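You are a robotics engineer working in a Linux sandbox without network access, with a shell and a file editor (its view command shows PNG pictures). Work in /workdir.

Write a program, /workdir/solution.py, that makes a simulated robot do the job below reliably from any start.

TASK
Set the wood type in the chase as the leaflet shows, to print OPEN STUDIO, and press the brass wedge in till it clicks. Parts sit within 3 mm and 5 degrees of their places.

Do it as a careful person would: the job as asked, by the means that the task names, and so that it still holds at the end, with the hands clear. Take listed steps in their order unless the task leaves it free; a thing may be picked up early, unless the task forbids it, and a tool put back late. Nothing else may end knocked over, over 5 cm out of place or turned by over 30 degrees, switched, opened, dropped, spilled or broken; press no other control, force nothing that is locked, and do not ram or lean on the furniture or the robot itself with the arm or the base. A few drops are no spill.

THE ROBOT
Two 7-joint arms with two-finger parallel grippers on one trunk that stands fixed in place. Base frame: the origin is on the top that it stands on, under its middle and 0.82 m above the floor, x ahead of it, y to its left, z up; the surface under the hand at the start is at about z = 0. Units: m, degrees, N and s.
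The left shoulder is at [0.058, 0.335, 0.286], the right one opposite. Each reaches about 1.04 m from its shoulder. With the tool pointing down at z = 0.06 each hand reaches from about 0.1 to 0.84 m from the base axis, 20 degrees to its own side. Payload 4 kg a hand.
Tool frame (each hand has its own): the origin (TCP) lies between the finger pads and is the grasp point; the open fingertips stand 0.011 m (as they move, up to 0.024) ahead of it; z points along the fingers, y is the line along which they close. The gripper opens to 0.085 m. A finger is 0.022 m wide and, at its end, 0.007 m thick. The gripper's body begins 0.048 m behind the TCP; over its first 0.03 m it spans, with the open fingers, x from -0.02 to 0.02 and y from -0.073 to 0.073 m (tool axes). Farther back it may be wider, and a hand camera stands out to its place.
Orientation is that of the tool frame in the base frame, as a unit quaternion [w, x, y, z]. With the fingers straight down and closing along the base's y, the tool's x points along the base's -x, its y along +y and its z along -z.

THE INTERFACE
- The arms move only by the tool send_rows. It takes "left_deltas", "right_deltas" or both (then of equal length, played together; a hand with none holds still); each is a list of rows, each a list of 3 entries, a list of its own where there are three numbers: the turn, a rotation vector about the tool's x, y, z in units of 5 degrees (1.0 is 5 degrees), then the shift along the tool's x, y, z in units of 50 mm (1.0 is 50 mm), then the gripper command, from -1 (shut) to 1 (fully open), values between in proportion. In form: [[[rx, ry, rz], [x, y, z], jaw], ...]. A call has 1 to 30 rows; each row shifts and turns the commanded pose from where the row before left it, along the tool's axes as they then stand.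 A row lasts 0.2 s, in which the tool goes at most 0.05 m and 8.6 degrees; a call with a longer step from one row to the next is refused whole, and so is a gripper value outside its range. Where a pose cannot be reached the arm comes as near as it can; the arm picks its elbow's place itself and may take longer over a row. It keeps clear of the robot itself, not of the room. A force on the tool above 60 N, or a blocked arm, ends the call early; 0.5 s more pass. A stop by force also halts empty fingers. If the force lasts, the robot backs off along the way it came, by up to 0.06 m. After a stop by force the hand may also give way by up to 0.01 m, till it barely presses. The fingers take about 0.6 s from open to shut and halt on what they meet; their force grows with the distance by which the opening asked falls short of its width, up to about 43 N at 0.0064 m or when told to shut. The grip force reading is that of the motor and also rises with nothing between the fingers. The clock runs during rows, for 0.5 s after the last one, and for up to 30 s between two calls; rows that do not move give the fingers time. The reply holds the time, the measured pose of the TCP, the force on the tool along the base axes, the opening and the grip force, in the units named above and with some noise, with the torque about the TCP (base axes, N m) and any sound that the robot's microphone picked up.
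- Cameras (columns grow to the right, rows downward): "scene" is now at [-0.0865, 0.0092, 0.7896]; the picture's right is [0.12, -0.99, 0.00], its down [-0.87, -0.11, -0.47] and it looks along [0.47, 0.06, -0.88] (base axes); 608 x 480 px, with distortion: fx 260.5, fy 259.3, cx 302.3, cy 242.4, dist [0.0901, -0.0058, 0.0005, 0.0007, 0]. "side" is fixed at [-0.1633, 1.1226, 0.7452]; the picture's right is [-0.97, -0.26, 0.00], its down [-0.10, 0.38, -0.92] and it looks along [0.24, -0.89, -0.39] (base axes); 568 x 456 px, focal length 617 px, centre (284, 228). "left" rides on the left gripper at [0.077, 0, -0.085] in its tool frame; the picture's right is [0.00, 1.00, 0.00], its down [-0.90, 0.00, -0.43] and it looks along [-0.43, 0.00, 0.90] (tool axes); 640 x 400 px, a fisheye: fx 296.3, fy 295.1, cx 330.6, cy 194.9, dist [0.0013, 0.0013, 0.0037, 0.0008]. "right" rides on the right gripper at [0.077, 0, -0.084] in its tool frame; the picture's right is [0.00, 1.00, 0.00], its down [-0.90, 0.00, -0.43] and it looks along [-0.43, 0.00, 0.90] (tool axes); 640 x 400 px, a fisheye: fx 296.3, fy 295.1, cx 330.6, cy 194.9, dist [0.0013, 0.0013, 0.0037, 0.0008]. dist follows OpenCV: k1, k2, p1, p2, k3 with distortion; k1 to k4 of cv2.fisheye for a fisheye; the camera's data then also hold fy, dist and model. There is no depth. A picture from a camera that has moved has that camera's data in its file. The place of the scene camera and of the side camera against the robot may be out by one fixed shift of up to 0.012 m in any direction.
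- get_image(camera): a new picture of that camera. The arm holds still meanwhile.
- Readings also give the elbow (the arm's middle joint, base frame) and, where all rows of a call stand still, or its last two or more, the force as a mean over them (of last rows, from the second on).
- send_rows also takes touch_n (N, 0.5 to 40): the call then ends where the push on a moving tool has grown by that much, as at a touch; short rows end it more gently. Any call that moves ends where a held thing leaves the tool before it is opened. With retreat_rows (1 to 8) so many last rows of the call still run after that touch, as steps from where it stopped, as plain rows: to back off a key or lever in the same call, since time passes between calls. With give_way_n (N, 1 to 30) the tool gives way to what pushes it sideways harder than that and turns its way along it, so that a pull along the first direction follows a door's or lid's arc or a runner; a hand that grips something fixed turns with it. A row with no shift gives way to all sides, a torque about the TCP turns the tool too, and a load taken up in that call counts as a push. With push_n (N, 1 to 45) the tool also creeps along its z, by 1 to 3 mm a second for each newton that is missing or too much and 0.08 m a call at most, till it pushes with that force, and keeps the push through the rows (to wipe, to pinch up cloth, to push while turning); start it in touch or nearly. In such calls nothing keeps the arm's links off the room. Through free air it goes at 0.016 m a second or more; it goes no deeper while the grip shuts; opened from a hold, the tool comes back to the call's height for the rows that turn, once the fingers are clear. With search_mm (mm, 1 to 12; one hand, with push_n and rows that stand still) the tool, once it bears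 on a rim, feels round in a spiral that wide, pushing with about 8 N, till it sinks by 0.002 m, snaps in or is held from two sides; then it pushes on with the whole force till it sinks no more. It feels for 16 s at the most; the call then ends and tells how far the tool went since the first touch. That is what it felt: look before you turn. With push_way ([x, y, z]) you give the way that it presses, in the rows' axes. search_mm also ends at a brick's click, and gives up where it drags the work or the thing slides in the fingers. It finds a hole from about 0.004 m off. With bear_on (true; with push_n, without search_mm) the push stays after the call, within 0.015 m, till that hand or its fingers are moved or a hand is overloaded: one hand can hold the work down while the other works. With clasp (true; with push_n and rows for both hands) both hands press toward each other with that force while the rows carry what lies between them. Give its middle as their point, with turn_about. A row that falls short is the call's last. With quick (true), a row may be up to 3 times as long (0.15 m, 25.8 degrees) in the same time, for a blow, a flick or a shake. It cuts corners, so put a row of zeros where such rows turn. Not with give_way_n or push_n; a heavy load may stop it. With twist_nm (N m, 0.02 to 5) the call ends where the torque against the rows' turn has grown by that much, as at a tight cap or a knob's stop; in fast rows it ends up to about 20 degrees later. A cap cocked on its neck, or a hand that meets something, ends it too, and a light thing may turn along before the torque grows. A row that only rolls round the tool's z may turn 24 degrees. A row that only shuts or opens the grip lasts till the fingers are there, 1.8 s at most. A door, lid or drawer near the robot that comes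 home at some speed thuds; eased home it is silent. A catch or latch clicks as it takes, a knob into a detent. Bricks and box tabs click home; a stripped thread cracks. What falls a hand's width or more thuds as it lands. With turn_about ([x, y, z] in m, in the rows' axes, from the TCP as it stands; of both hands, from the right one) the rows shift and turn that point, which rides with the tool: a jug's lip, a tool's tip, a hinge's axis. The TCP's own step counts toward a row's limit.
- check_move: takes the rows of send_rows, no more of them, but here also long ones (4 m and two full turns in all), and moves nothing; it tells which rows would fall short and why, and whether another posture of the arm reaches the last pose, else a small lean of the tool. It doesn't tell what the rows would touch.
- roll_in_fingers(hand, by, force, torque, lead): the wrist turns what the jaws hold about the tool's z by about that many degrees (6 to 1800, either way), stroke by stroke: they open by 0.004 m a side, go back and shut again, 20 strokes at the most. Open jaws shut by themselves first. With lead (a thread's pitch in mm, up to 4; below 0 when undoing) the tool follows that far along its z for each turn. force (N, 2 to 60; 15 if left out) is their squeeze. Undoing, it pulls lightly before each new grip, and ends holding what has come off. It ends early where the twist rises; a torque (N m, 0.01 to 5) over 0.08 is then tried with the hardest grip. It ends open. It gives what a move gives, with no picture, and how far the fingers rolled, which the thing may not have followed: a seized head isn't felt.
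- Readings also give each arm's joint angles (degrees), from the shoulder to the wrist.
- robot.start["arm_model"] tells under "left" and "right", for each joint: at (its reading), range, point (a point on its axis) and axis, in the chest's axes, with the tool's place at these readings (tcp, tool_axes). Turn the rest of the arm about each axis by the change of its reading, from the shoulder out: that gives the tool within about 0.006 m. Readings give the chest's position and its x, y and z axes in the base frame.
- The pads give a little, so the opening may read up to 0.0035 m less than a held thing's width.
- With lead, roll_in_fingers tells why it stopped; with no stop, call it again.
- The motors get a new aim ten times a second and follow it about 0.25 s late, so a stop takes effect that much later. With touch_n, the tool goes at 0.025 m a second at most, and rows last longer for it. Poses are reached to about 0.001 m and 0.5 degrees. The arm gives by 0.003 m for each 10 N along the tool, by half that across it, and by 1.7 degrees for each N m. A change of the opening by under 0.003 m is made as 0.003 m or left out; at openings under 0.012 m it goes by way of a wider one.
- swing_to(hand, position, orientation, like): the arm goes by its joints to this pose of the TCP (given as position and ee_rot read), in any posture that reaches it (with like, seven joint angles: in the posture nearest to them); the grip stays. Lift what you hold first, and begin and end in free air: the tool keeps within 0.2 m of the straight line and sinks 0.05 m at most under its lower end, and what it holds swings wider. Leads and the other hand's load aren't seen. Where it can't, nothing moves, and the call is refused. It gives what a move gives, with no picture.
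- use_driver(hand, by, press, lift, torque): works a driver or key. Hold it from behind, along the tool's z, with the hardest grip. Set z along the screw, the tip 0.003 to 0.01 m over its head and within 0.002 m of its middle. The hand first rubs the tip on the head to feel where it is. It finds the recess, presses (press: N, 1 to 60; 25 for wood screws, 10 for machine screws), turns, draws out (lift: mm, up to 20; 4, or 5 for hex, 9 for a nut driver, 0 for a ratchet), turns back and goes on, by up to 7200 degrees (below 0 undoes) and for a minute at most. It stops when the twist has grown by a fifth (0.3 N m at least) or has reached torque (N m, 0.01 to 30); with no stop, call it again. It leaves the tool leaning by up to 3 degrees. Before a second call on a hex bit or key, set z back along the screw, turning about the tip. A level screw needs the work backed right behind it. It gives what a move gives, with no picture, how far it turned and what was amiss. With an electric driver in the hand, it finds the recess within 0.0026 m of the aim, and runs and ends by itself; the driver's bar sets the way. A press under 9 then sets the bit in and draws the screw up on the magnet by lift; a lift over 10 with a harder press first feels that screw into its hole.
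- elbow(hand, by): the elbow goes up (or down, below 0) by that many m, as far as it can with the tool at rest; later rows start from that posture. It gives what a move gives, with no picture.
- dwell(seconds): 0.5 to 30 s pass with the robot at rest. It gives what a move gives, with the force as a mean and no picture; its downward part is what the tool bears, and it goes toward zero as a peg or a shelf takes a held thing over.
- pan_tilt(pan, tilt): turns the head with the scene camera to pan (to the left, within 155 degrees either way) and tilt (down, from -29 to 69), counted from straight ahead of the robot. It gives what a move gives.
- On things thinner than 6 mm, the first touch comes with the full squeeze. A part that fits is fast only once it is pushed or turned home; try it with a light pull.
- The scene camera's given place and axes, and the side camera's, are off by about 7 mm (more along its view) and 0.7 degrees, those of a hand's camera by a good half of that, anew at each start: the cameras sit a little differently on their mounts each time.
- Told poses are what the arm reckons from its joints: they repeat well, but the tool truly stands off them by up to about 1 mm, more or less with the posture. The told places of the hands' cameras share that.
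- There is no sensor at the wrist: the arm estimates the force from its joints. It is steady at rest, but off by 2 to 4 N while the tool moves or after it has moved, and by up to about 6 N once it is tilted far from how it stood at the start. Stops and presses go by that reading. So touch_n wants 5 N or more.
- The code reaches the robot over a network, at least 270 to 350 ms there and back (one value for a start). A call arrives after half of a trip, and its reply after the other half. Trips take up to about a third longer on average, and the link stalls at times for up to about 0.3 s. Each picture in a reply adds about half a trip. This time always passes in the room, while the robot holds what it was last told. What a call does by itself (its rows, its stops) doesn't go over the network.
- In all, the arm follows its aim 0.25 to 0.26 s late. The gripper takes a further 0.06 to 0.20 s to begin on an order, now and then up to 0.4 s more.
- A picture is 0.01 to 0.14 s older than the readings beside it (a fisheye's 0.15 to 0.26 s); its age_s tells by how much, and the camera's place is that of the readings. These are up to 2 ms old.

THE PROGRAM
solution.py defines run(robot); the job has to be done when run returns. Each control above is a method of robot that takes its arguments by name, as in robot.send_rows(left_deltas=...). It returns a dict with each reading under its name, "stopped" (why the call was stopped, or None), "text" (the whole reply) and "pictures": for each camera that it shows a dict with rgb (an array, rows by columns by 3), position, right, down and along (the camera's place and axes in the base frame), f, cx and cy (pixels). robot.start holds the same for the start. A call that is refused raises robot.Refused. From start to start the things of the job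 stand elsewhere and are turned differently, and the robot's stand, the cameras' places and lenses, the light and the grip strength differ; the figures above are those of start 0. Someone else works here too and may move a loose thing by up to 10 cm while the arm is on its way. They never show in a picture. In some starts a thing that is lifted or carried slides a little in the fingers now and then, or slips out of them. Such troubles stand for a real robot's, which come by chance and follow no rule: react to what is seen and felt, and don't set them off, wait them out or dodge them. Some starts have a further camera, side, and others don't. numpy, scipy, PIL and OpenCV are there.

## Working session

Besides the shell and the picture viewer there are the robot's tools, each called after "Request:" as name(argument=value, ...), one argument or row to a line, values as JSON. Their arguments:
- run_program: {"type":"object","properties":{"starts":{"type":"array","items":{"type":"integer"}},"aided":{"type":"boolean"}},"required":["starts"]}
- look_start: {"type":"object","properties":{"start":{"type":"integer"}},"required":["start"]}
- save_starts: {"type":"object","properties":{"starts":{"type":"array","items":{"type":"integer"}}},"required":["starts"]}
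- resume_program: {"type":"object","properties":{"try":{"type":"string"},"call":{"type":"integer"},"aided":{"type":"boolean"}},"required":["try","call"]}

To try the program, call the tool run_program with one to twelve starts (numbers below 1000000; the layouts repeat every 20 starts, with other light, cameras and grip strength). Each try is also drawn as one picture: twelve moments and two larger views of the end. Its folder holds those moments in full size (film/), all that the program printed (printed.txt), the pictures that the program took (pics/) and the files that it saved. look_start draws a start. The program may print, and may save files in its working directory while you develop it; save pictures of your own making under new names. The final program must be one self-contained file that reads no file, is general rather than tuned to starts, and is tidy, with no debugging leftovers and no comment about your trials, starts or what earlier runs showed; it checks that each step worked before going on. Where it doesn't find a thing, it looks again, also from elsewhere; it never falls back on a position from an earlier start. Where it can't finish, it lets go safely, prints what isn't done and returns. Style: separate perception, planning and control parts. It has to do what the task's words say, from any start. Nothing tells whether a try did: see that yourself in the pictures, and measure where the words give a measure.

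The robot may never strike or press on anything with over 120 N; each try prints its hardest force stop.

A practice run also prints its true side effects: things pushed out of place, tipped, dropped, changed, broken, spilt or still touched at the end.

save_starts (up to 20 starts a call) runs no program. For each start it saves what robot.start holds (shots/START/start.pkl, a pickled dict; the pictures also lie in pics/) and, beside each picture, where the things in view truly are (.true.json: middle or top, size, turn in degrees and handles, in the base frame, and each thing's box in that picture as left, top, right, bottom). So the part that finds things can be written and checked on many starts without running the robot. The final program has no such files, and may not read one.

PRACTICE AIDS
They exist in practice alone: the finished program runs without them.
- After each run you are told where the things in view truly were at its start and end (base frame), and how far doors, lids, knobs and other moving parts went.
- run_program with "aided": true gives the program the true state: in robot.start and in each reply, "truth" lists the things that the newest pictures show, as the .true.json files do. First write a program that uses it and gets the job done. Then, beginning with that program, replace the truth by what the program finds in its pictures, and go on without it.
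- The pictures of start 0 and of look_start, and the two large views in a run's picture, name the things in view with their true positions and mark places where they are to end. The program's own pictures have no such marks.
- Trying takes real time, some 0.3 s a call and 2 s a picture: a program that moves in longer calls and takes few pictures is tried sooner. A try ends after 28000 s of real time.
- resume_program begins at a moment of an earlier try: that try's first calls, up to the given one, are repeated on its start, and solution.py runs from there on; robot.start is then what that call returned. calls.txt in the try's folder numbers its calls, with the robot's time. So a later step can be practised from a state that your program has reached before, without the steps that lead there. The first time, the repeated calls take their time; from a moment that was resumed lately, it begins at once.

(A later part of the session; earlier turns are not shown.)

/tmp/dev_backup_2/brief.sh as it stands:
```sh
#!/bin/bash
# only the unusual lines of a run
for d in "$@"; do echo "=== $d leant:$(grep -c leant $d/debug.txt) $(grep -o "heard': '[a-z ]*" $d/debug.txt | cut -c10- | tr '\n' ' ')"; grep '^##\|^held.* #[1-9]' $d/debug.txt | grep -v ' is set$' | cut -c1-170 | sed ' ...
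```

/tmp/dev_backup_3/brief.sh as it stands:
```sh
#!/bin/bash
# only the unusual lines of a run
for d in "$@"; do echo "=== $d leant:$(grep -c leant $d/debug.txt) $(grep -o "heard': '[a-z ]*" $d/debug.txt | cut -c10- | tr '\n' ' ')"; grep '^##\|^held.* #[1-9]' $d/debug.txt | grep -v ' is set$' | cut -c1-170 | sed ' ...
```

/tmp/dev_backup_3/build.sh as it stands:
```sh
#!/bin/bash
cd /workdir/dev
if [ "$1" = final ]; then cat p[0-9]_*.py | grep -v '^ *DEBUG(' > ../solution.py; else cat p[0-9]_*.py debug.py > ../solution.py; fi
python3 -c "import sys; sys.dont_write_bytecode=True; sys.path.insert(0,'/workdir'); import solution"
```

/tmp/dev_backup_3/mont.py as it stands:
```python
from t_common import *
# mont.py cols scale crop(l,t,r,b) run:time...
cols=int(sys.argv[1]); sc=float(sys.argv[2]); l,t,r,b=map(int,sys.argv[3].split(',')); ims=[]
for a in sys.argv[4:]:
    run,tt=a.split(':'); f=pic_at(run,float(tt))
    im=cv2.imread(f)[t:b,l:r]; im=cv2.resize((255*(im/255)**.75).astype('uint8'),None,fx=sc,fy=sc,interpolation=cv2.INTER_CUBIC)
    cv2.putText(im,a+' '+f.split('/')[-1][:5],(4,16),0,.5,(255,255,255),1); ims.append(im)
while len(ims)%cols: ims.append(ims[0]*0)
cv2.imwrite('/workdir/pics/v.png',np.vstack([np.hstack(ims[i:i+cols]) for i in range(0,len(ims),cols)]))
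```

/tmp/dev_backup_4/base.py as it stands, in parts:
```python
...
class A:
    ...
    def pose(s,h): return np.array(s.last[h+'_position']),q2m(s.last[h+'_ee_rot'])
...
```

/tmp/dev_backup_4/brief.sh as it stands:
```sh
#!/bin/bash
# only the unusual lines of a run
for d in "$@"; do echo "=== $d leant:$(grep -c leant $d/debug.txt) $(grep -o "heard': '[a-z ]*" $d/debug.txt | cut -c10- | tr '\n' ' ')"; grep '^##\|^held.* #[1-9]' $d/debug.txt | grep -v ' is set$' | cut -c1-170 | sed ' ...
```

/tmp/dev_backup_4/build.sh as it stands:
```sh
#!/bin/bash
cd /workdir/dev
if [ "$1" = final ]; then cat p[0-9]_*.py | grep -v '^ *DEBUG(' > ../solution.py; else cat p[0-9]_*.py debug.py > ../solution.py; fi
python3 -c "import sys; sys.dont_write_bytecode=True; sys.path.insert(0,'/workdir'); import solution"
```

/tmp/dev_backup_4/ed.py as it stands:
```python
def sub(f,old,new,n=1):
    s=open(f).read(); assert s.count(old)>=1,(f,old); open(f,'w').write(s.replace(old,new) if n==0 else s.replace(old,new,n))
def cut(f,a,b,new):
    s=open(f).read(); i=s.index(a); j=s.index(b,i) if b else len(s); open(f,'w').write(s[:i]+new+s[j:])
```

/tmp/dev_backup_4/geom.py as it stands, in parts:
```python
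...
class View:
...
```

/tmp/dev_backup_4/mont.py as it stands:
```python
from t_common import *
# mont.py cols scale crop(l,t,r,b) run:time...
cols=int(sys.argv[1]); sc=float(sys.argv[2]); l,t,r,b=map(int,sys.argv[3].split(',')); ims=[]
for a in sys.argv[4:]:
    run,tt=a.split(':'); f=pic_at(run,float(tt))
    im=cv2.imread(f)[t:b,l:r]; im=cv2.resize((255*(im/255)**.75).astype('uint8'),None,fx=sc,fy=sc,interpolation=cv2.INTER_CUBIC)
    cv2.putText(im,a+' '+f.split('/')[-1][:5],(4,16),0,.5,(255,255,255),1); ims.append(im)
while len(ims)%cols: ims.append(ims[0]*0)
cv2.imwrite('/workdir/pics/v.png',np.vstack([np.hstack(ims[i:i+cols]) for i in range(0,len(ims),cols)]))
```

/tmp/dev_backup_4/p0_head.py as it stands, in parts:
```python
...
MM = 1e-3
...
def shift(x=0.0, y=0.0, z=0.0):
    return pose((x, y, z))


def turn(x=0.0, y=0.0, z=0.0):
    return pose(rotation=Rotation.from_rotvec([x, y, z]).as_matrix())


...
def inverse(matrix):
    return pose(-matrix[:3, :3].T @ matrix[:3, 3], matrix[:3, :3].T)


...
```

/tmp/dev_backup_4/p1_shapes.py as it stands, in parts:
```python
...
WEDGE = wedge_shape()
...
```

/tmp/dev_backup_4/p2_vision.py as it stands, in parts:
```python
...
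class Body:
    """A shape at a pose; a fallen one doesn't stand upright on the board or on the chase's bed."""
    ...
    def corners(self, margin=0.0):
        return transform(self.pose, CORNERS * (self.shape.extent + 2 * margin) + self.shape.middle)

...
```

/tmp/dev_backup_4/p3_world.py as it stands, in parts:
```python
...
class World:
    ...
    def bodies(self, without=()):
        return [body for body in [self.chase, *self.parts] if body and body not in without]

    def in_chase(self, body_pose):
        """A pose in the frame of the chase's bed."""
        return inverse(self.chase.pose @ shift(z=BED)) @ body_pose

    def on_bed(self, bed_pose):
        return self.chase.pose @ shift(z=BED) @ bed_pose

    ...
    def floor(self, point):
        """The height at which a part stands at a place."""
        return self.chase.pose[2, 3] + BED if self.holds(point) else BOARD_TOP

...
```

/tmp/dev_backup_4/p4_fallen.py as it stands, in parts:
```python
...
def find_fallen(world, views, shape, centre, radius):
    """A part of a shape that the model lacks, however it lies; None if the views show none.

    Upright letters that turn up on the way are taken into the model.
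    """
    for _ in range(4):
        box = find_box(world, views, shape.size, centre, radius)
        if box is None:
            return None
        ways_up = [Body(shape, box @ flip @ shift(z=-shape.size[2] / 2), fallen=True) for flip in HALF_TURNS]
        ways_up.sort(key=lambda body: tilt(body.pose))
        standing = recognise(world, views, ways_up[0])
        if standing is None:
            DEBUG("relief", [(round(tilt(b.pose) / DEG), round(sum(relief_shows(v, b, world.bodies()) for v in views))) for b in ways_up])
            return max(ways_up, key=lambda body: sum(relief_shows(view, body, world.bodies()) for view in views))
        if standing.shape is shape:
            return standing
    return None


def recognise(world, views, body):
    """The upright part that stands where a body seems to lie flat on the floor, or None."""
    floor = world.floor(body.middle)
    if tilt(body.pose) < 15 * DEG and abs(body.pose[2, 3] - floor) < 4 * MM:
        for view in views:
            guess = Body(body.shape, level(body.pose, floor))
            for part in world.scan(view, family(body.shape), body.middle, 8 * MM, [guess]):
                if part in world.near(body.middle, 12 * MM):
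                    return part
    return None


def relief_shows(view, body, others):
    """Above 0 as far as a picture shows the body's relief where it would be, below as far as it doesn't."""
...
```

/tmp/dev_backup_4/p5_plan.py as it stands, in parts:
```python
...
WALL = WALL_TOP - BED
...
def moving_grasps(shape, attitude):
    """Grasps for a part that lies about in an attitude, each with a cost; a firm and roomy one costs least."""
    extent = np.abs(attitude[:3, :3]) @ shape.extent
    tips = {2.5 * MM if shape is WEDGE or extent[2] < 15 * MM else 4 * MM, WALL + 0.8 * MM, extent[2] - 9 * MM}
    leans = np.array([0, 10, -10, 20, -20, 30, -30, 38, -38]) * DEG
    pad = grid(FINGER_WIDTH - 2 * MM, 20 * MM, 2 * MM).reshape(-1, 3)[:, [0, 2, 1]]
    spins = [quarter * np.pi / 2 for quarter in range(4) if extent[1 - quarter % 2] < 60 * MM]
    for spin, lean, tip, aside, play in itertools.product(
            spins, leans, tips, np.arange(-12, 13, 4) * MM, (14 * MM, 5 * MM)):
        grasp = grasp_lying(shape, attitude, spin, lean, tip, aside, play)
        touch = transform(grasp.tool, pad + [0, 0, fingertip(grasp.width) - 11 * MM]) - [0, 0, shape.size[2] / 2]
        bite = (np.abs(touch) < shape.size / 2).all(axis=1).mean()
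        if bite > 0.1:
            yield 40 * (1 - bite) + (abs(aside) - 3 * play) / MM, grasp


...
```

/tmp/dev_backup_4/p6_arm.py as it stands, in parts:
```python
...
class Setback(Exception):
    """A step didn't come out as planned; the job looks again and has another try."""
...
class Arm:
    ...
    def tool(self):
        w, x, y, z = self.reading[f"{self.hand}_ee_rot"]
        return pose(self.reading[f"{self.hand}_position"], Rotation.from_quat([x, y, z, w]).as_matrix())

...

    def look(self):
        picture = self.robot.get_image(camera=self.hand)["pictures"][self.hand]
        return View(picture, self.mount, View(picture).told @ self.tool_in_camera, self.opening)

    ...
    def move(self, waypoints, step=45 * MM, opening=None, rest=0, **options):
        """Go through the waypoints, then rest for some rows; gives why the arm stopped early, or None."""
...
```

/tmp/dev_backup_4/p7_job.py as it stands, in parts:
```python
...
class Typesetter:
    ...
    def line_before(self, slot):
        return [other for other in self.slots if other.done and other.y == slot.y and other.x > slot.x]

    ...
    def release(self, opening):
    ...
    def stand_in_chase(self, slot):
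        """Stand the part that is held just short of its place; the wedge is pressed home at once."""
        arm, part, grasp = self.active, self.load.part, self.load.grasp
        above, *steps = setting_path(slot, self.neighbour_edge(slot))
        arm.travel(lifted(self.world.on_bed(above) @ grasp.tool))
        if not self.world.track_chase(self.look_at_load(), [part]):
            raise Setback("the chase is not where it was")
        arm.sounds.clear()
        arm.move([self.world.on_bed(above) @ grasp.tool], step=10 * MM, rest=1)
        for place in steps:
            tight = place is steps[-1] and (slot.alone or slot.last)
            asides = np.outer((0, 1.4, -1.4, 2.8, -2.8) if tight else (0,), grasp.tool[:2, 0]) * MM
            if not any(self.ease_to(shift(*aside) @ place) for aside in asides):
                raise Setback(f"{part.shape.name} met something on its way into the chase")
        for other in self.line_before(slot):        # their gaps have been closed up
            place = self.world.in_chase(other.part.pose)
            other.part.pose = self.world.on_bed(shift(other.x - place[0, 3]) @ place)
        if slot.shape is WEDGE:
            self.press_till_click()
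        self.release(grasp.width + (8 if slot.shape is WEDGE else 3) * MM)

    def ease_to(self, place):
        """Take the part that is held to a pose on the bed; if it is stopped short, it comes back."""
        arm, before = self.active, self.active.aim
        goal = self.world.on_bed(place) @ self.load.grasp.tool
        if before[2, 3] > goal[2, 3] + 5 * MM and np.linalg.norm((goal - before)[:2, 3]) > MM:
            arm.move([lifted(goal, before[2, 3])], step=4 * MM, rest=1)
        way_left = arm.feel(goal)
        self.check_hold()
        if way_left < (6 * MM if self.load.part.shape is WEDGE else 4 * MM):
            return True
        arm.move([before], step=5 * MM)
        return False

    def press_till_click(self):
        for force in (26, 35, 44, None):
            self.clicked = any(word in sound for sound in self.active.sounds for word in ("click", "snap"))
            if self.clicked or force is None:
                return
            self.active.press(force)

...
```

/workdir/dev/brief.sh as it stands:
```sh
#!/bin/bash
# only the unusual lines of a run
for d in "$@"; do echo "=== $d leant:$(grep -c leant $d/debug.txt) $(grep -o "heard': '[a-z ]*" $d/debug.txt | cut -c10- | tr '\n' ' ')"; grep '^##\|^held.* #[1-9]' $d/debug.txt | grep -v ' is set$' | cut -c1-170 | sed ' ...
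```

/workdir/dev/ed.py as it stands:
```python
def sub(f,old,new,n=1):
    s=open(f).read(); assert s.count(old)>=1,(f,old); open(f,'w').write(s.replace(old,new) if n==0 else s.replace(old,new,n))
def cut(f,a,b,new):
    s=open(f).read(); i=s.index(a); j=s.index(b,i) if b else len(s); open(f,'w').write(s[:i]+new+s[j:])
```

```bash
cd /workdir/runs; ../dev/brief.sh 021_start* | grep === | tr '\n' ' '; echo; a=$(grep -n "## D is set" 021_start33/debug.txt | cut -d: -f1); sed -n "$a,\$p" 021_start33/debug.txt | grep -v '^check\|r0.00$' | sed 's/J\[.*//' | cut -c1-150 | head -60
```

```text
=== 021_start31 leant:0 snap  === 021_start32 leant:0 snap  === 021_start33 leant:0  === 021_start34 leant:0 snap  === 021_start35 leant:0 snap  === 021_start36 leant:0 snap  === 021_start37 leant:0 snap  === 021_start38 leant:0 snap  === 021_start39 leant:0 snap  === 021_start40 leant:0 snap  
## D is set
move 879.0 r [303.3, 188.6, 104.0] e[-0.8, 0.7, -1.0] F[0.7, 1.1, 1.5] w63.9    
hit I [305.6 180.6 26.1] yaw -89.52 tilt 0.0 s1.00 ncc0.00 r1.32
hit I [305.7 180.5 26.0] yaw 90.46 tilt 0.0 s1.00 ncc0.70 r1.25
hit T [305.7 180.5 26.0] yaw -89.56 tilt 0.0 s0.62 ncc0.62 r0.98
hit U [305.7 190.6 26.0] yaw -89.57 tilt 0.0 s0.50 ncc0.59 r0.95
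move 881.4 r [305.8, 185.7, 86.3] e[0.3, -0.4, -0.3] F[1.6, 0.5, 2.3] w54.1    
move 883.5 r [305.3, 186.3, 60.7] e[-0.2, 0.2, 0.1] F[1.9, -1.1, 1.3] w54.1 {'touch_n': 7}   
move 885.2 r [305.3, 186.4, 60.7] e[-0.2, 0.3, 0.1] F[1.8, -1.0, 1.2] w40.1    
move 886.7 r [305.8, 186.2, 105.2] e[0.3, 0.1, 0.2] F[-0.4, 0.0, 1.1] w40.1    
move 888.6 r [271.9, 80.2, 104.8] e[0.1, -0.1, -0.2] F[2.0, 0.8, -0.1] w40.1    
held I [0.1, -0.0, 0.5, 0.0, -0.0, -0.0] s0.98 #0
chase [306.2 25.3 25.8] yaw -89.79 tilt 0.0 s0.65
move 890.5 r [272.2, 79.8, 95.6] e[0.2, -0.3, -0.3] F[0.1, -2.0, 1.4] w40.1    
move 893.0 r [272.0, 80.4, 65.3] e[-0.0, 0.3, -0.1] F[2.1, -0.4, 1.3] w40.1 {'touch_n': 7}   
move 894.3 r [272.0, 74.9, 65.9] e[-0.0, 1.2, 0.5] F[1.8, 2.7, 2.0] w40.1 {'touch_n': 7}   
move 895.4 r [272.0, 75.1, 64.7] e[-0.0, 0.9, 1.2] F[2.2, 2.0, 3.1] w40.1 {'touch_n': 7}   
move 896.9 r [272.1, 73.9, 63.5] e[0.1, -0.3, -0.0] F[0.8, 0.1, 1.9] w42.8    
move 898.4 r [272.4, 74.1, 85.9] e[0.4, -0.1, 0.4] F[0.8, 0.7, 1.6] w42.8    
move 900.2 r [284.8, 74.4, 95.4] e[-0.3, -0.6, 0.4] F[1.1, 1.0, 2.0] w79.9    
chase [306.5 25.4 25.9] yaw -89.56 tilt 0.0 s0.63
hit D [289.1 49.9 30.2] yaw -88.71 tilt 0.1 s0.75 ncc0.00 r1.40
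move 902.9 r [311.7, 20.1, 120.5] e[0.5, 0.3, 0.3] F[2.4, -0.2, 2.6] w79.9    
hit D [288.4 50.6 30.0] yaw -88.33 tilt 0.0 s0.86 ncc0.00 r1.43
move 905.9 r [221.9, 74.3, 103.9] e[-0.5, -0.2, -0.5] F[2.9, 0.4, 3.2] w79.9    
hit D [289.2 50.5 30.2] yaw -87.53 tilt 0.0 s0.84 ncc0.00 r1.43
## another try: I is not where it was
move 908.0 r [222.0, 75.0, 127.5] e[-0.1, 0.6, 0.5] F[1.3, -1.6, 1.8] w79.9    
move 910.5 r [221.6, 88.7, 220.3] e[-0.3, -0.6, 0.3] F[1.5, 0.1, -0.3] w84.7    
chase [306.2 25.4 25.6] yaw -89.44 tilt 0.0 s0.92
hit E [345.8 17.8 29.5] yaw -89.12 tilt 0.0 s1.00 ncc0.00 r1.54
hit N [345.5 48.0 29.6] yaw -89.03 tilt 0.0 s1.00 ncc0.00 r1.54
hit S [289.6 -43.3 29.6] yaw -89.35 tilt 0.0 s0.95 ncc0.00 r1.49
hit T [289.4 -13.1 29.5] yaw -89.41 tilt 0.0 s1.00 ncc0.00 r1.54
hit U [288.8 17.3 29.6] yaw -89.07 tilt 0.0 s0.97 ncc0.00 r1.52
hit D [288.6 50.1 29.8] yaw -87.37 tilt 0.0 s0.86 ncc0.00 r1.47
hit D [288.6 50.0 29.6] yaw -88.32 tilt 0.0 s0.88 ncc0.80 r1.40
hit U [288.8 17.3 29.6] yaw -89.26 tilt 0.0 s0.97 ncc0.80 r1.44
hit N [345.4 48.1 29.6] yaw 90.79 tilt 0.0 s1.00 ncc0.74 r1.46
hit T [289.3 -13.1 29.6] yaw -89.55 tilt 0.0 s1.00 ncc0.74 r1.46
hit T [281.2 -13.1 29.6] yaw 90.44 tilt 0.0 s0.79 ncc0.73 r1.28
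hit O [288.6 50.0 29.5] yaw 91.57 tilt 0.0 s0.83 ncc0.73 r1.31
hit E [345.7 17.9 29.6] yaw -89.32 tilt 0.0 s1.00 ncc0.72 r1.46
hit S [289.6 -43.3 29.6] yaw 90.30 tilt 0.0 s0.95 ncc0.71 r1.41
hit D [288.6 50.0 29.6] yaw 91.53 tilt 0.0 s0.77 ncc0.69 r1.22
hit U [289.6 -3.1 29.5] yaw 90.32 tilt 0.0 s0.65 ncc0.58 r1.18
hit U [280.6 -3.0 29.6] yaw -89.73 tilt 0.0 s0.60 ncc0.56 r1.06
hit D [289.3 -3.0 29.5] yaw -89.35 tilt 0.0 s0.63 ncc0.50 r1.04
hit spacer [344.7 85.0 29.6] yaw -89.08 tilt 0.0 s0.95 ncc0.00 r1.03
hit spacer [328.8 85.0 29.7] yaw 90.27 tilt 0.0 s0.55 ncc0.64 r0.55
hit strip [317.4 25.0 29.6] yaw -89.45 tilt 0.0 s0.98 ncc0.00 r1.06
hit strip [317.5 27.9 29.5] yaw 90.57 tilt 0.0 s0.87 ncc0.73 r0.87
move 917.4 r [208.9, 81.5, 209.9] e[0.5, 0.2, -0.1] F[0.9, 0.2, 2.4] w84.7    
move 921.4 r [222.1, 90.3, 230.3] e[0.1, 0.3, 0.3] F[-0.3, 1.0, 1.7] w84.7    
move 925.5 r [235.1, 81.5, 210.3] e[-0.5, 0.2, 0.3] F[-0.5, 0.0, 1.4] w84.7    
refit E [8.0 39.4 0.0] yaw 0.41 tilt 0.0 s1.00
refit N [-22.3 39.4 0.0] yaw 0.59 tilt 0.0 s1.00
refit spacer [-59.4 38.9 0.0] yaw 0.38 tilt 0.0 s0.87
refit strip [0.6 11.2 0.0] yaw 0.02 tilt 0.0 s0.99
refit S [68.4 -17.3 -0.0] yaw 0.20 tilt 0.0 s0.93
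```

```bash
cd /workdir; a=$(grep -n "## U is set" runs/021_start33/debug.txt | cut -d: -f1);b=$(grep -n "## D is set" runs/021_start33/debug.txt | cut -d: -f1); sed -n "$a,${b}p" runs/021_start33/debug.txt | grep -v '^check\|r0.00$\|^hit' | sed 's/J\[.*//' | cut -c1-150 | tail -22; python3 dev/mont.py 2 1.6 130,130,530,400 021_start33:888.6 021_start33:900.2 021_start33:905.9 021_start33:910.5; sed -n 95,157p dev/p1_shapes.py
```

```text
refit spacer [-59.3 39.2 0.1] yaw 0.27 tilt 0.1 s0.88
refit strip [-0.2 11.6 0.1] yaw 0.38 tilt 0.1 s0.87
refit S [68.8 -16.9 0.0] yaw 0.14 tilt 0.1 s0.92
refit T [38.6 -17.0 -0.0] yaw -0.14 tilt 0.1 s0.90
refit U [8.3 -17.2 0.0] yaw -0.05 tilt 0.1 s0.94
inspect D [-22.2 -33.6 0.7] yaw 0.43 tilt 0.0
move 868.9 r [286.6, 47.8, 83.5] e[-0.1, 0.1, -0.4] F[-0.8, -0.2, 2.0] w79.9    
move 870.8 r [286.7, 47.8, 63.7] e[0.0, 0.1, -0.2] F[0.1, 0.6, 1.0] w79.9 {'touch_n': 7}   
move 873.1 r [306.3, 48.1, 64.2] e[-0.4, 0.3, 0.3] F[0.6, 0.5, 1.1] w79.9 {'touch_n': 7}   
move 874.9 r [303.5, 47.4, 95.2] e[-0.2, -0.4, 0.2] F[2.9, 0.1, 1.7] w79.9    
chase [306.2 25.6 26.1] yaw -89.51 tilt 0.1 s0.77
refit O [68.9 39.6 -0.1] yaw 0.08 tilt 0.1 s1.00
refit P [38.7 39.5 -0.0] yaw 0.24 tilt 0.1 s0.98
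refit E [8.2 39.4 0.0] yaw -0.03 tilt 0.1 s0.97
refit N [-22.2 39.4 0.1] yaw 0.14 tilt 0.1 s1.00
refit spacer [-58.6 39.2 0.1] yaw 0.31 tilt 0.1 s0.64
refit strip [0.4 11.5 0.0] yaw 0.21 tilt 0.1 s0.86
refit S [69.0 -17.1 -0.0] yaw 0.12 tilt 0.1 s0.96
refit T [38.8 -17.1 -0.1] yaw -0.32 tilt 0.1 s0.92
refit U [8.3 -17.2 0.1] yaw 0.02 tilt 0.1 s0.93
inspect D [-22.3 -16.9 0.3] yaw -0.11 tilt 0.0
## D is set
    mitre = (before + after) / (1 + (before * after).sum(axis=1, keepdims=True)) * STROKE / 2
    left, right = line + mitre, line - mitre
    return [np.array([left[i], left[i + 1], right[i + 1], right[i]]) for i in range(len(normals))]


def letter_shape(letter):
    width = 14 if letter == "I" else 30
    solids = [prism(WOOD, rectangle(width, 40), 0, 20)]
    solids += [prism(INK, corners, 20, 23) for line in GLYPHS[letter]
               for corners in stroke_outlines(line)]
    return Shape(letter, solids, (width, 40, 20), INK, WOOD, symmetric=letter in "OISN")


def chase_shape():
    solids = [prism(STEEL, rectangle(226, 178), 0, 4), prism(RED, rectangle(50, 8, 0, 67), 14.5, 15.1)]
    for width, depth, x, y in ((198, 16, 0, 67), (198, 16, 0, -67), (16, 150, 91, 0), (16, 150, -91, 0)):
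        foot = rectangle(width, depth, x, y)
        solids.append(Solid(IRON, (foot, 4), (foot, 13.5), (rectangle(width - 3, depth - 3, x, y), 15)))
    return Shape("chase", solids, (226, 178, 15), IRON, STEEL, spacing=3)


def spacing_shape(name, width, depth):
    body = rectangle(width, depth)
    solids = [Solid(BROWN, (rectangle(width - 2, depth - 2), 0), (body, 1.5), (body, 19))]
    return Shape(name, solids, (width, depth, 19), BROWN, BOARD, symmetric=True)


def wedge_shape():
    body = rectangle(164, 20)
    solids = [Solid(BRASS, (rectangle(160, 15), 0), (body, 6), (body, 12.5)),
              prism(BRASS, rectangle(*TAB[:2]), 12.5, TAB[2])]
    return Shape("wedge", solids, (164, 20, 12.5), BRASS, BOARD, symmetric=True, spacing=2)


def gripper_shape(opening):
    """The fingers and their links in the tool frame, a little oversize: what they hide."""
    half, tip = opening / MM / 2, fingertip(opening) / MM
    solids = [prism(HIDDEN, rectangle(42, 156), -130, tip - 62)]
    for side in (-1, 1):
        for width, thickness, back in ((24, 9, -1), (28, 18, 17), (42, 50, 36)):
            corners = rectangle(width, thickness, 0, side * (half - 1 + thickness / 2))
            solids.append(prism(HIDDEN, corners, tip - 62, tip - back))
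    return Shape("gripper", solids, (42, 156, 0), HIDDEN, HIDDEN, spacing=1000)


def fingertip(opening):
    """How far the fingertips stand ahead of the tool's origin; they swing on links."""
    link = 57.15 * MM
    return 24.4 * MM - link + np.sqrt(link ** 2 - (opening / 2 - 6 * MM) ** 2)


LETTERS = [letter_shape(letter) for letter in GLYPHS]
CHASE = chase_shape()
SPACER = spacing_shape("spacer", 44, 40)
STRIP = spacing_shape("strip", 165, 16)
WEDGE = wedge_shape()
SHAPES = {shape.name: shape for shape in LETTERS + [SPACER, STRIP, WEDGE]}
KINDS = (LETTERS, [SPACER], [STRIP], [WEDGE])       # shapes that are searched for together

# The leaflet's lines, from the red mark toward the robot; each is set from right to left.
LINES = (("O", "P", "E", "N", "spacer"), ("strip",), ("S", "T", "U", "D", "I", "O"), ("wedge",))
```

View /workdir/pics/v.png

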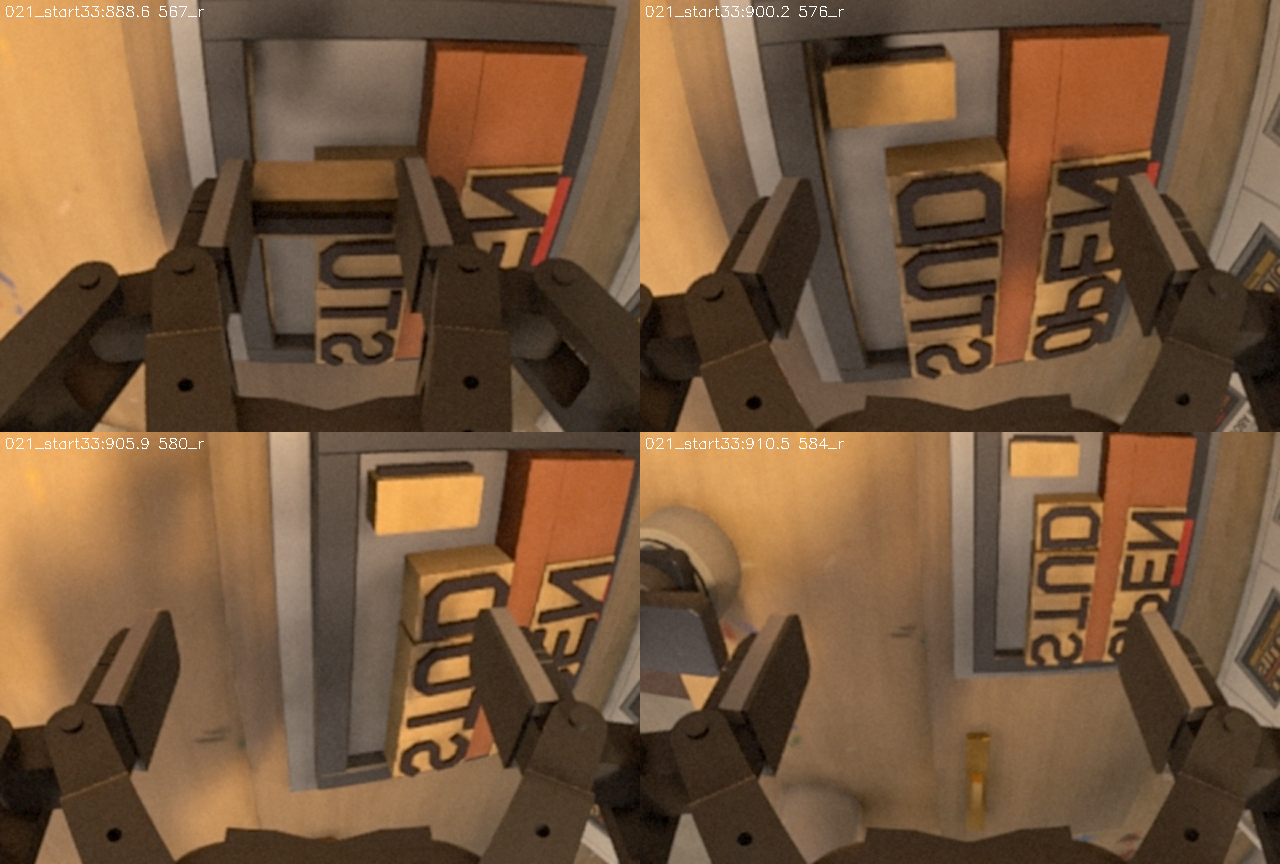

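```bash
cd /workdir/runs; grep -B14 -A16 "fingers missed N" 021_start36/debug.txt | grep -v '^check\|r0.00$' | sed 's/J\[.*//' | cut -c1-150 | head -40; echo; grep -B14 -A14 "met something beside strip" 021_start40/debug.txt | grep -v '^check\|r0.00$' | sed 's/J\[.*//' | cut -c1-190; grep -c uneasy 021*/debug.txt
```

```text
move 266.4 r [301.3, -550.0, 249.9] e[1.3, -0.0, -0.1] F[-3.0, 1.9, 1.8] w85.3    
## moving N to a better place
move 270.1 l [277.1, 416.5, 116.6] e[-0.3, 0.4, -0.3] F[-2.0, 0.2, 1.3] w64.5    
move 271.9 l [277.3, 416.7, 116.6] e[-0.1, 0.6, -0.3] F[-1.6, -0.6, 1.2] w64.5 elbow -0.053   
move 272.9 l [287.8, 387.4, 104.5] e[-0.6, 0.3, -0.5] F[-1.2, 0.3, 1.0] w64.5    
move 274.6 l [287.7, 387.2, 104.2] e[-0.7, 0.1, -0.8] F[-1.4, -0.5, 0.3] w64.5 elbow -0.061   
move 275.6 l [287.7, 387.3, 104.3] e[-0.7, 0.2, -0.7] F[-1.2, -0.4, 0.3] w64.5    
hit N [288.6 384.9 26.0] yaw -88.52 tilt 0.0 s0.80 ncc0.00 r1.42
hit N [288.6 384.9 26.0] yaw 91.38 tilt 0.0 s0.81 ncc0.78 r1.35
move 277.8 l [288.5, 387.5, 80.5] e[-0.1, 0.1, 0.3] F[0.2, -2.3, 0.1] w54.5    
move 279.9 l [288.4, 387.7, 53.6] e[-0.2, 0.3, -0.6] F[-2.0, -0.6, 2.5] w54.5 {'touch_n': 7}   
move 281.6 l [288.4, 388.0, 53.8] e[-0.2, 0.6, -0.4] F[-1.8, -0.6, 2.6] w0.0    
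move 283.1 l [288.4, 388.0, 53.7] e[-0.2, 0.6, -0.5] F[-1.9, -0.7, 2.6] w54.0    
## another try: the fingers missed N
move 285.0 l [288.7, 388.1, 126.9] e[0.1, 0.7, -0.1] F[0.4, -0.3, 0.3] w54.0    
move 287.3 l [288.7, 373.6, 219.1] e[0.3, 0.6, -0.9] F[-0.8, 0.3, -0.6] w85.3    
hit T [363.5 256.3 26.0] yaw -88.51 tilt 0.0 s1.00 ncc0.00 r1.56
hit U [360.5 386.3 26.0] yaw -88.47 tilt 0.0 s1.00 ncc0.00 r1.53
hit R [286.7 449.6 26.1] yaw -89.04 tilt 0.0 s0.87 ncc0.00 r1.44
hit D [216.0 383.0 26.0] yaw -88.57 tilt 0.0 s0.98 ncc0.00 r1.52
hit L [362.0 321.3 26.0] yaw -88.23 tilt 0.0 s0.98 ncc0.00 r1.53
hit S [214.4 448.1 26.0] yaw -88.62 tilt 0.0 s1.00 ncc0.00 r1.55
hit O [217.8 317.6 26.0] yaw -89.19 tilt 0.0 s0.91 ncc0.00 r1.43
hit I [291.6 254.4 26.0] yaw -88.66 tilt 0.0 s1.00 ncc0.00 r1.29
hit L [362.0 321.3 26.0] yaw -88.50 tilt 0.0 s1.00 ncc0.90 r1.46
hit N [276.0 322.5 26.0] yaw 91.45 tilt 0.0 s1.00 ncc0.88 r1.45
hit U [360.5 386.3 26.0] yaw -88.75 tilt 0.0 s1.00 ncc0.87 r1.45
hit I [291.6 254.3 26.0] yaw 91.10 tilt 0.0 s1.00 ncc0.82 r1.22
hit O [217.8 317.6 26.0] yaw 90.10 tilt 0.0 s0.91 ncc0.82 r1.35

move 322.4 l [285.9, -11.1, 74.0] e[-0.0, -0.3, 0.0] F[-4.0, 0.0, 1.1] w15.8    
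move 323.6 l [285.3, -13.7, 73.7] e[-0.5, -0.1, -0.3] F[-2.9, -0.8, -2.0] w15.8    
move 325.5 l [286.1, -14.5, 60.6] e[0.3, -0.9, 2.0] F[-3.3, -0.2, 1.9] w15.8 {'touch_n': 7} stopped in row 4 (left hand): the force on the tool changed by as much as was asked; the commanded
move 326.7 l [286.0, -13.4, 60.4] e[-0.1, 1.1, -0.2] F[-2.0, 0.4, 0.4] w18.8    
move 328.1 l [285.8, -13.6, 82.9] e[-0.3, 0.9, 0.3] F[-3.5, 1.3, 0.0] w18.8    
plan left 0.5042018342724545 [ 1. -0.] [-0.  0.] 0 [ 284. -231.   26.]
## moving strip to a better place
move 330.8 l [286.2, -14.4, 105.8] e[0.1, 0.0, 0.8] F[-2.7, -1.2, -0.2] w64.4    
hit strip [287.1 -12.9 31.6] yaw -92.15 tilt 0.1 s0.95 ncc0.00 r1.03
hit strip [287.0 -13.0 29.8] yaw 87.82 tilt 0.0 s0.91 ncc0.88 r0.91
move 332.6 l [286.8, -13.1, 91.7] e[-0.3, -0.2, -0.2] F[-4.0, 0.0, -0.6] w30.4    
move 334.9 l [287.2, -12.8, 70.9] e[0.1, 0.1, 5.0] F[-3.6, 0.9, 0.0] w30.4 {'touch_n': 7} stopped in row 6 (left hand): the force on the tool changed by as much as was asked; the commanded p
## another try: the fingers met something beside strip
move 336.5 l [287.5, -12.2, 127.2] e[0.3, 0.6, 0.2] F[-2.8, -1.1, -1.0] w30.4    
move 338.6 l [287.4, -27.1, 220.2] e[0.2, 0.7, 0.2] F[-6.0, 0.7, 0.3] w85.1    
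chase [291.7 -11.2 25.9] yaw -92.00 tilt 0.0 s0.94
hit T [369.7 141.8 26.1] yaw -91.92 tilt 0.0 s1.00 ncc0.00 r1.54
hit I [297.5 144.5 26.1] yaw -91.68 tilt 0.0 s1.00 ncc0.00 r1.29
hit O [328.4 -80.5 29.9] yaw -91.72 tilt 0.0 s1.00 ncc0.00 r1.47
hit P [329.2 -50.4 29.9] yaw -91.59 tilt 0.0 s0.86 ncc0.00 r1.39
hit E [330.4 -20.6 30.0] yaw -91.77 tilt 0.0 s0.69 ncc0.00 r1.13
hit N [331.6 9.4 30.0] yaw -90.71 tilt 0.0 s0.87 ncc0.00 r1.28
hit O [328.4 -80.5 29.9] yaw 88.89 tilt 0.0 s1.00 ncc0.69 r1.39
hit P [329.2 -50.4 29.9] yaw -91.16 tilt 0.0 s0.89 ncc0.68 r1.33
hit D [328.4 -80.5 29.9] yaw -90.94 tilt 0.0 s0.95 ncc0.66 r1.30
021_start31/debug.txt:0
021_start32/debug.txt:0
021_start33/debug.txt:6
021_start34/debug.txt:0
021_start35/debug.txt:0
021_start36/debug.txt:0
021_start37/debug.txt:0
021_start38/debug.txt:0
021_start39/debug.txt:0
021_start40/debug.txt:0
```

```bash
cd /workdir/runs; grep -B24 "moving strip to a better" 021_start40/debug.txt | grep -v '^check\|r0.00$' | sed 's/J\[.*//' | cut -c1-150 | head -16; grep -h "^held" 021*/debug.txt | awk '{print $2,$3,$4,$5,$6,$7,$8,$9,$10}' | grep -v ' #0' | head -30; grep -h "^held strip\|^held wedge" 021*/debug.txt | grep '#0'
```

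```text
hit strip [277.1 -270.6 25.8] yaw 88.08 tilt 0.0 s0.98 ncc0.92 r0.98
move 298.8 l [277.9, -275.0, 81.5] e[0.9, -0.3, 0.4] F[-3.4, 0.3, 1.7] w29.7    
move 300.8 l [277.0, -274.7, 54.6] e[0.0, -0.0, -0.5] F[-4.4, -0.2, -1.6] w29.7 {'touch_n': 7}   
move 302.2 l [277.0, -274.8, 55.0] e[0.0, -0.1, -0.1] F[-4.3, -0.2, -1.0] w15.8    
move 304.6 l [277.3, -275.0, 104.7] e[0.3, -0.3, -0.3] F[-3.5, -1.6, 0.4] w15.8    
move 308.0 l [286.2, -12.7, 105.6] e[0.2, -1.1, 0.6] F[-3.2, -1.6, -0.9] w15.8    
held strip [0.0, -0.0, 0.5, 0.0, -0.1, 0.1] s0.86 #0
chase [291.9 -11.0 25.9] yaw -91.99 tilt 0.0 s0.84
move 310.0 l [285.9, -10.9, 90.8] e[-0.0, -0.1, -0.2] F[-5.0, 0.8, -0.5] w15.8    
move 311.8 l [285.6, -11.1, 74.4] e[-0.3, -0.3, 0.4] F[-2.3, 0.1, -1.1] w15.8 {'touch_n': 7}   
move 313.2 l [285.9, -11.0, 69.4] e[-0.0, -0.2, 10.8] F[-2.6, -0.5, -0.7] w15.8 {'touch_n': 7} stopped in row 3 (left hand): the force on the tool cha
move 314.2 l [285.9, -10.7, 74.7] e[-0.0, 0.1, 0.7] F[-3.3, 1.2, -1.2] w15.8    
move 315.5 l [286.2, -11.9, 74.8] e[0.3, 0.3, 0.8] F[-2.6, -1.0, -1.7] w15.8    
move 317.1 l [286.4, -12.2, 68.9] e[0.5, 0.0, 10.3] F[-3.0, 1.8, -0.6] w15.8 {'touch_n': 7} stopped in row 4 (left hand): the force on the tool change
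move 318.3 l [285.5, -10.9, 73.8] e[-0.4, -0.1, -0.2] F[-2.5, 0.5, 1.3] w15.8    
move 319.5 l [285.2, -9.9, 73.7] e[-0.8, -0.5, -0.3] F[-2.0, 1.1, 0.7] w15.8    
held strip [0.5, 0.1, 0.7, -0.0, -0.2, 0.0] s1.00 #0
held wedge [0.1, 1.7, -0.4, -0.2, -0.1, 0.1] s0.82 #0
held strip [-0.4, 0.4, -0.6, -0.1, -0.1, 0.0] s1.00 #0
held wedge [-0.2, 0.5, -1.3, -0.4, 0.1, -0.0] s0.84 #0
held strip [0.6, 0.3, 0.5, -0.1, 0.1, 0.0] s1.00 #0
held strip [0.1, -0.1, 0.4, 0.0, 0.2, 0.1] s0.97 #0
held wedge [0.1, -2.9, -0.2, -0.6, -0.1, 0.0] s0.92 #0
held strip [1.7, -0.4, 0.5, 0.1, -0.0, 0.1] s0.97 #0
held wedge [-0.1, -0.7, -1.2, -0.5, 0.2, 0.2] s0.79 #0
held strip [-0.8, 0.1, -0.0, -0.0, 0.0, -0.2] s1.00 #0
held wedge [-0.0, -0.8, -1.5, -0.2, 0.0, 0.0] s0.79 #0
held strip [1.2, 0.3, 0.8, -0.1, 0.2, -0.1] s1.00 #0
held wedge [-0.0, 0.0, -0.5, -0.3, 0.2, 0.2] s0.78 #0
held strip [0.3, -0.4, -0.8, 0.1, 0.1, -0.2] s0.97 #0
held wedge [0.1, 0.4, -1.0, -0.3, -0.1, 0.1] s0.65 #0
held strip [-0.1, -0.0, 0.5, 0.0, -0.2, -0.0] s1.00 #0
held wedge [-0.0, -2.0, 0.1, -0.5, -0.0, -0.1] s0.85 #0
held strip [0.0, -0.0, 0.5, 0.0, -0.1, 0.1] s0.86 #0
held wedge [0.1, -3.2, -0.6, -0.6, -0.1, -0.0] s0.97 #0
```

```bash
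cd /workdir/dev; cat > /tmp/e2.py <<'EOF'
import sys; sys.path.insert(0,'/workdir/dev')
from ed import *
cut('p7_job.py','        for place in steps:\n            tight','    def ease_to(','''        tight = slot.alone or slot.last
        for place in steps:
            asides = (0, 1.4, -1.4, 2.8, -2.8, 4.2, -4.2) if tight and place is steps[-1] else (0,)
            if not any(self.ease_to(shift(*aside * MM * grasp.tool[:2, 0]) @ place) for aside in asides):
                raise Setback(f"{part.shape.name} met something on its way into the chase")
        for other in self.line_before(slot):        # their gaps have been closed up
            place = self.world.in_chase(other.part.pose)
            other.part.pose = self.world.on_bed(shift(other.x - place[0, 3]) @ place)
        if not tight:                               # a line that is let go under pressure springs back
            arm.move([shift(*-MM * self.world.chase.pose[:3, 0]) @ arm.tool], rest=1)
        if slot.shape is WEDGE:
            self.press_till_click()
            return self.release(grasp.width + 8 * MM)
        self.release(grasp.width + 3 * MM)
        part.pose = self.world.on_bed(steps[-1])

''')
sub('p5_plan.py','''        if bite > 0.1:
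            yield 40 * (1 - bite) + (abs(aside) - 3 * play) / MM, grasp
''','''        if bite > 0.05:
            yield 40 * (1 - bite) + 300 * (bite < 0.1) + (abs(aside) - 3 * play) / MM, grasp
''')
sub('p5_plan.py',"else 4 * MM, WALL + 0.8 * MM, extent[2] - 9 * MM}","else 4 * MM, WALL + 0.4 * MM, extent[2] - 9 * MM}")
EOF
python3 /tmp/e2.py; ./build.sh; grep -n "" ../runs/021_start33/calls.txt | awk '$2>897 && $2<901' | cut -c1-100; tail -22 ../runs/021_start33/debug.txt | sed 's/J\[.*//' | cut -c1-140; cat t21.py
```

```text
518:518 898.4 s send_rows
519:519 900.2 s send_rows
520:520 900.7 s get_image
check right every row is in reach
move 942.8 r [282.9, 101.3, 149.9] e[0.4, -0.4, -0.1] F[1.3, 0.4, 0.4] w84.7    
check right every row is in reach
move 947.3 r [261.8, 102.0, 150.1] e[0.5, 0.3, 0.1] F[0.4, 0.0, 1.4] w84.7    
check right every row is in reach
move 950.0 r [268.0, 148.5, 149.6] e[0.1, -0.4, -0.4] F[1.6, -1.0, 2.2] w84.7    
move 951.7 r [268.1, 148.6, 149.9] e[0.2, -0.3, -0.1] F[-0.1, 0.8, 0.1] w84.7 elbow 0.044   
move 953.3 r [271.3, 172.2, 150.1] e[0.3, -0.2, 0.1] F[0.8, 1.4, 1.6] w84.7    
refit P [38.6 39.2 0.0] yaw -0.05 tilt 0.0 s0.99
refit E [8.3 39.2 0.1] yaw 0.15 tilt 0.0 s1.00
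refit N [-22.0 39.3 0.1] yaw 0.24 tilt 0.0 s1.00
refit spacer [-58.8 39.0 0.1] yaw 0.14 tilt 0.0 s0.89
refit strip [0.4 10.4 0.0] yaw -0.63 tilt 0.0 s0.79
refit U [8.3 -17.8 0.0] yaw 0.31 tilt 0.0 s0.97
refit D [-24.4 -17.5 0.0] yaw 1.88 tilt 0.0 s0.80
box 4 [271.8  90.9  38.9] 0.7
relief [(89, 9), (89, 9), (91, 127), (91, 127)]
## I lies tilted by 91 degrees
## not done, because I can't be taken up as it lies; still to be set: I, O, wedge
move 963.5 r [283.9, -155.9, 195.2] e[-0.4, 0.1, -0.3] F[1.5, 0.4, 1.2] w84.7    
move 965.3 r [284.0, -156.0, 195.2] e[-0.3, 0.0, -0.3] F[-0.6, 1.1, 2.8] w84.7 elbow -0.019   
move 968.9 r [298.4, -550.3, 249.1] e[-1.6, -0.3, -0.9] F[1.4, 0.5, 1.8] w84.7    
from t_drop import *
st=pickle.load(open(sorted(glob.glob('/workdir/shots/*/start.pkl'))[0],'rb'))
from emu import Emu
R={h:Reach(st['arm_model'][h],np.array(st['chest position'])) for h in ('right','left')}
cache='/tmp/fallen.pkl'
if not os.path.exists(cache):
    out={}; 
    for run in ['start101','start106','start110','start117']:
        extra=[]
        for f in [f for f in DROPS if run in f]:
            d,views,w=load_drop(f); w.parts+=extra; sh=SHAPES[d['name']]
            box=find_box(w,views,sh.size,d['centre'],0.07)
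            if box is None: print('none',f); continue
            ways=sorted([Body(sh,box@fl@shift(z=-sh.size[2]/2),True) for fl in HALF_TURNS],key=lambda b:tilt(b.pose))
            sc=[sum(relief_shows(v,b,w.bodies()) for v in views) for b in ways]
            b=ways[int(np.argmax(sc))]; extra.append(b); out[f]=b.pose
            print(f[-13:],d['name'],[(round(tilt(x.pose)/DEG),round(s)) for x,s in zip(ways,sc)],flush=True)
    pickle.dump(out,open(cache,'wb'))
out=pickle.load(open(cache,'rb'))
class J(Typesetter):
    def __init__(s,w): s.world=w; s.slots=lay_out()
for f,P in out.items():
    d,views,w=load_drop(f); part=Body(SHAPES[d['name']],P,True); j=J(w); slot=next(s for s in j.slots if s.shape is part.shape)
    line=f"{f[-13:-4]} {d['name']} t{tilt(P)/DEG:.0f}: "; t=time.time()
    for k in range(5):
        things=obstacles(w,part)
        can=lambda place: any(R[h].allows(*j.setting_stops(slot,h,place)) and fingers_fit(things,place,setting_grasp(slot,h)) for h in R)
        p=next(relay_plans(w,part,R,can),None)
        if p is None: line+=' NONE'; break
        h,g,goal=p; a,b=part.pose@g.tool,goal@g.tool
        sp=lambda T: round(np.degrees(np.arctan2(T[1,1],T[0,1])-(0 if h=='right' else np.pi)+np.pi)%360-180)
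        line+=f"[{h[0]} w{g.width*1e3:.0f} lean{np.degrees(np.arcsin(a[2,0])):.0f} roll{np.degrees(np.arcsin(a[2,1])):.0f} sp{sp(a)} > lean{np.degrees(np.arcsin(b[2,0])):.0f} sp{sp(b)} t{tilt(goal)/DEG:.0f} x{w.in_chase(goal)[0,3]*1e3:.0f}] "
        part.pose=goal
        if disorder(part.shape,inverse(w.board)@goal)==0: break
    print(line,f"{time.time()-t:.0f}s",flush=True)
```

```bash
cd /workdir/dev; cat > /tmp/e3.py <<'EOF'
import sys; sys.path.insert(0,'/workdir/dev')
from ed import *
sub('p4_fallen.py','''            return max(ways_up, key=lambda body: sum(relief_shows(view, body, world.bodies()) for view in views))
''','''            return settled(world, max(
                ways_up, key=lambda body: sum(relief_shows(view, body, world.bodies()) for view in views)))
''')
sub('p4_fallen.py','''def recognise(world''','''def settled(world, body):
    """The body laid exactly flat on the floor if it seems to lie nearly so, else as it is."""
    righting = turn(*np.cross(body.pose[:3, :3] @ body.pose[2, :3].round(), [0, 0, 1]))
    flat = Body(body.shape, shift(*body.middle) @ righting @ shift(*-body.middle) @ body.pose, fallen=True)
    flat.pose = shift(z=world.floor(body.middle) - flat.corners()[:, 2].min()) @ flat.pose
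    return flat if np.abs(flat.corners() - body.corners()).max() < 3 * MM else body


def recognise(world''')
EOF
python3 /tmp/e3.py; ./build.sh
```

```text
(no output)
```

Request:
resume_program(
  try="021_start33",
  call=519,
  aided=true,
)

```text
start 33: the program crashed; ended at 901 s after 0 calls; force stops 0; side effects: none; picture: runs/022_start33/film.png
truly, at the start (base frame, m): type chase middle [0.306, 0.026, 0.034], turned -90.0 degrees; letter o block middle [0.304, 0.246, 0.038], turned -90.0 degrees; letter p block middle [0.375, 0.377, 0.038], turned -90.0 degrees; letter e block middle [0.233, 0.181, 0.038], turned -90.0 degrees; letter n block middle [0.304, 0.311, 0.038], turned -90.0 degrees; letter s block middle [0.231, 0.376, 0.038], turned -90.0 degrees; letter t block middle [0.377, 0.182, 0.038], turned -90.0 degrees; letter u block middle [0.376, 0.312, 0.038], turned -90.0 degrees; letter d block middle [0.232, 0.311, 0.038], turned -90.0 degrees; letter i block middle [0.305, 0.181, 0.038], turned -90.0 degrees; letter o block middle [0.232, 0.246, 0.038], turned -90.0 degrees; end spacer middle [0.377, -0.148, 0.036], turned -90.0 degrees; spacing strip middle [0.302, -0.234, 0.036], turned -90.0 degrees; locking wedge middle [0.237, -0.234, 0.037], turned -90.0 degrees; filbert brush middle [0.648, 0.303, 0.144], turned 126.0 degrees; round brush middle [0.638, 0.265, 0.114], turned -162.0 degrees
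truly, at the end (base frame, m): type chase middle [0.306, 0.026, 0.034], turned -90.0 degrees; letter o block middle [0.345, -0.042, 0.042], turned -90.0 degrees; letter p block middle [0.345, -0.012, 0.042], turned -90.0 degrees; letter e block middle [0.345, 0.018, 0.042], turned -90.0 degrees; letter n block middle [0.344, 0.048, 0.042], turned -90.0 degrees; letter s block middle [0.289, -0.042, 0.042], turned -90.0 degrees; letter t block middle [0.288, -0.012, 0.042], turned -90.0 degrees; letter u block middle [0.288, 0.018, 0.042], turned -89.0 degrees; letter d block middle [0.288, 0.051, 0.042], turned -88.0 degrees; letter i block middle [0.271, 0.092, 0.037], turned 91.0 degrees; letter o block middle [0.232, 0.246, 0.038], turned -90.0 degrees; end spacer middle [0.344, 0.086, 0.04], turned -90.0 degrees; spacing strip middle [0.317, 0.026, 0.04], turned -90.0 degrees; locking wedge middle [0.237, -0.234, 0.037], turned -90.0 degrees; type board middle [0.306, 0.026, 0.013], turned -90.0 degrees; frame parts board middle [0.334, 0.0, -0.09], turned 0.0 degrees
truly, parts that move: hair dryer power switch turns from 0 (shut) to 50 (open) degrees: -0 at the start, -0 to -0 on the way, -0 at the end
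Traceback (most recent call last):
  File "solution.py", line 2025, in run
    job = Typesetter(robot)
  File "solution.py", line 1552, in __init__
    self.arms = {hand: Arm(robot, hand) for hand in ("right", "left")}
                       ~~~^^^^^^^^^^^^^
  File "solution.py", line 1383, in __init__
    self.tool_in_camera = inverse(View(robot.start["pictures"][hand]).told) @ self.tool
                                       ~~~~~~~~~~~~~~~~~~~~~~~^^^^^^
KeyError: 'right'
```

```bash
cd /workdir/dev; cat > /tmp/e4.py <<'EOF'
import sys; sys.path.insert(0,'/workdir/dev')
from ed import *
sub('p6_arm.py','''inverse(View(robot.start["pictures"][hand]).told) @ self.tool''','''inverse(View(self.picture()).told) @ self.tool''')
sub('p6_arm.py','''    def look(self):
        picture = self.robot.get_image(camera=self.hand)["pictures"][self.hand]
''','''    def picture(self):
        return self.robot.get_image(camera=self.hand)["pictures"][self.hand]

    def look(self):
        picture = self.picture()
''')
EOF
python3 /tmp/e4.py; ./build.sh
```

```text
(no output)
```

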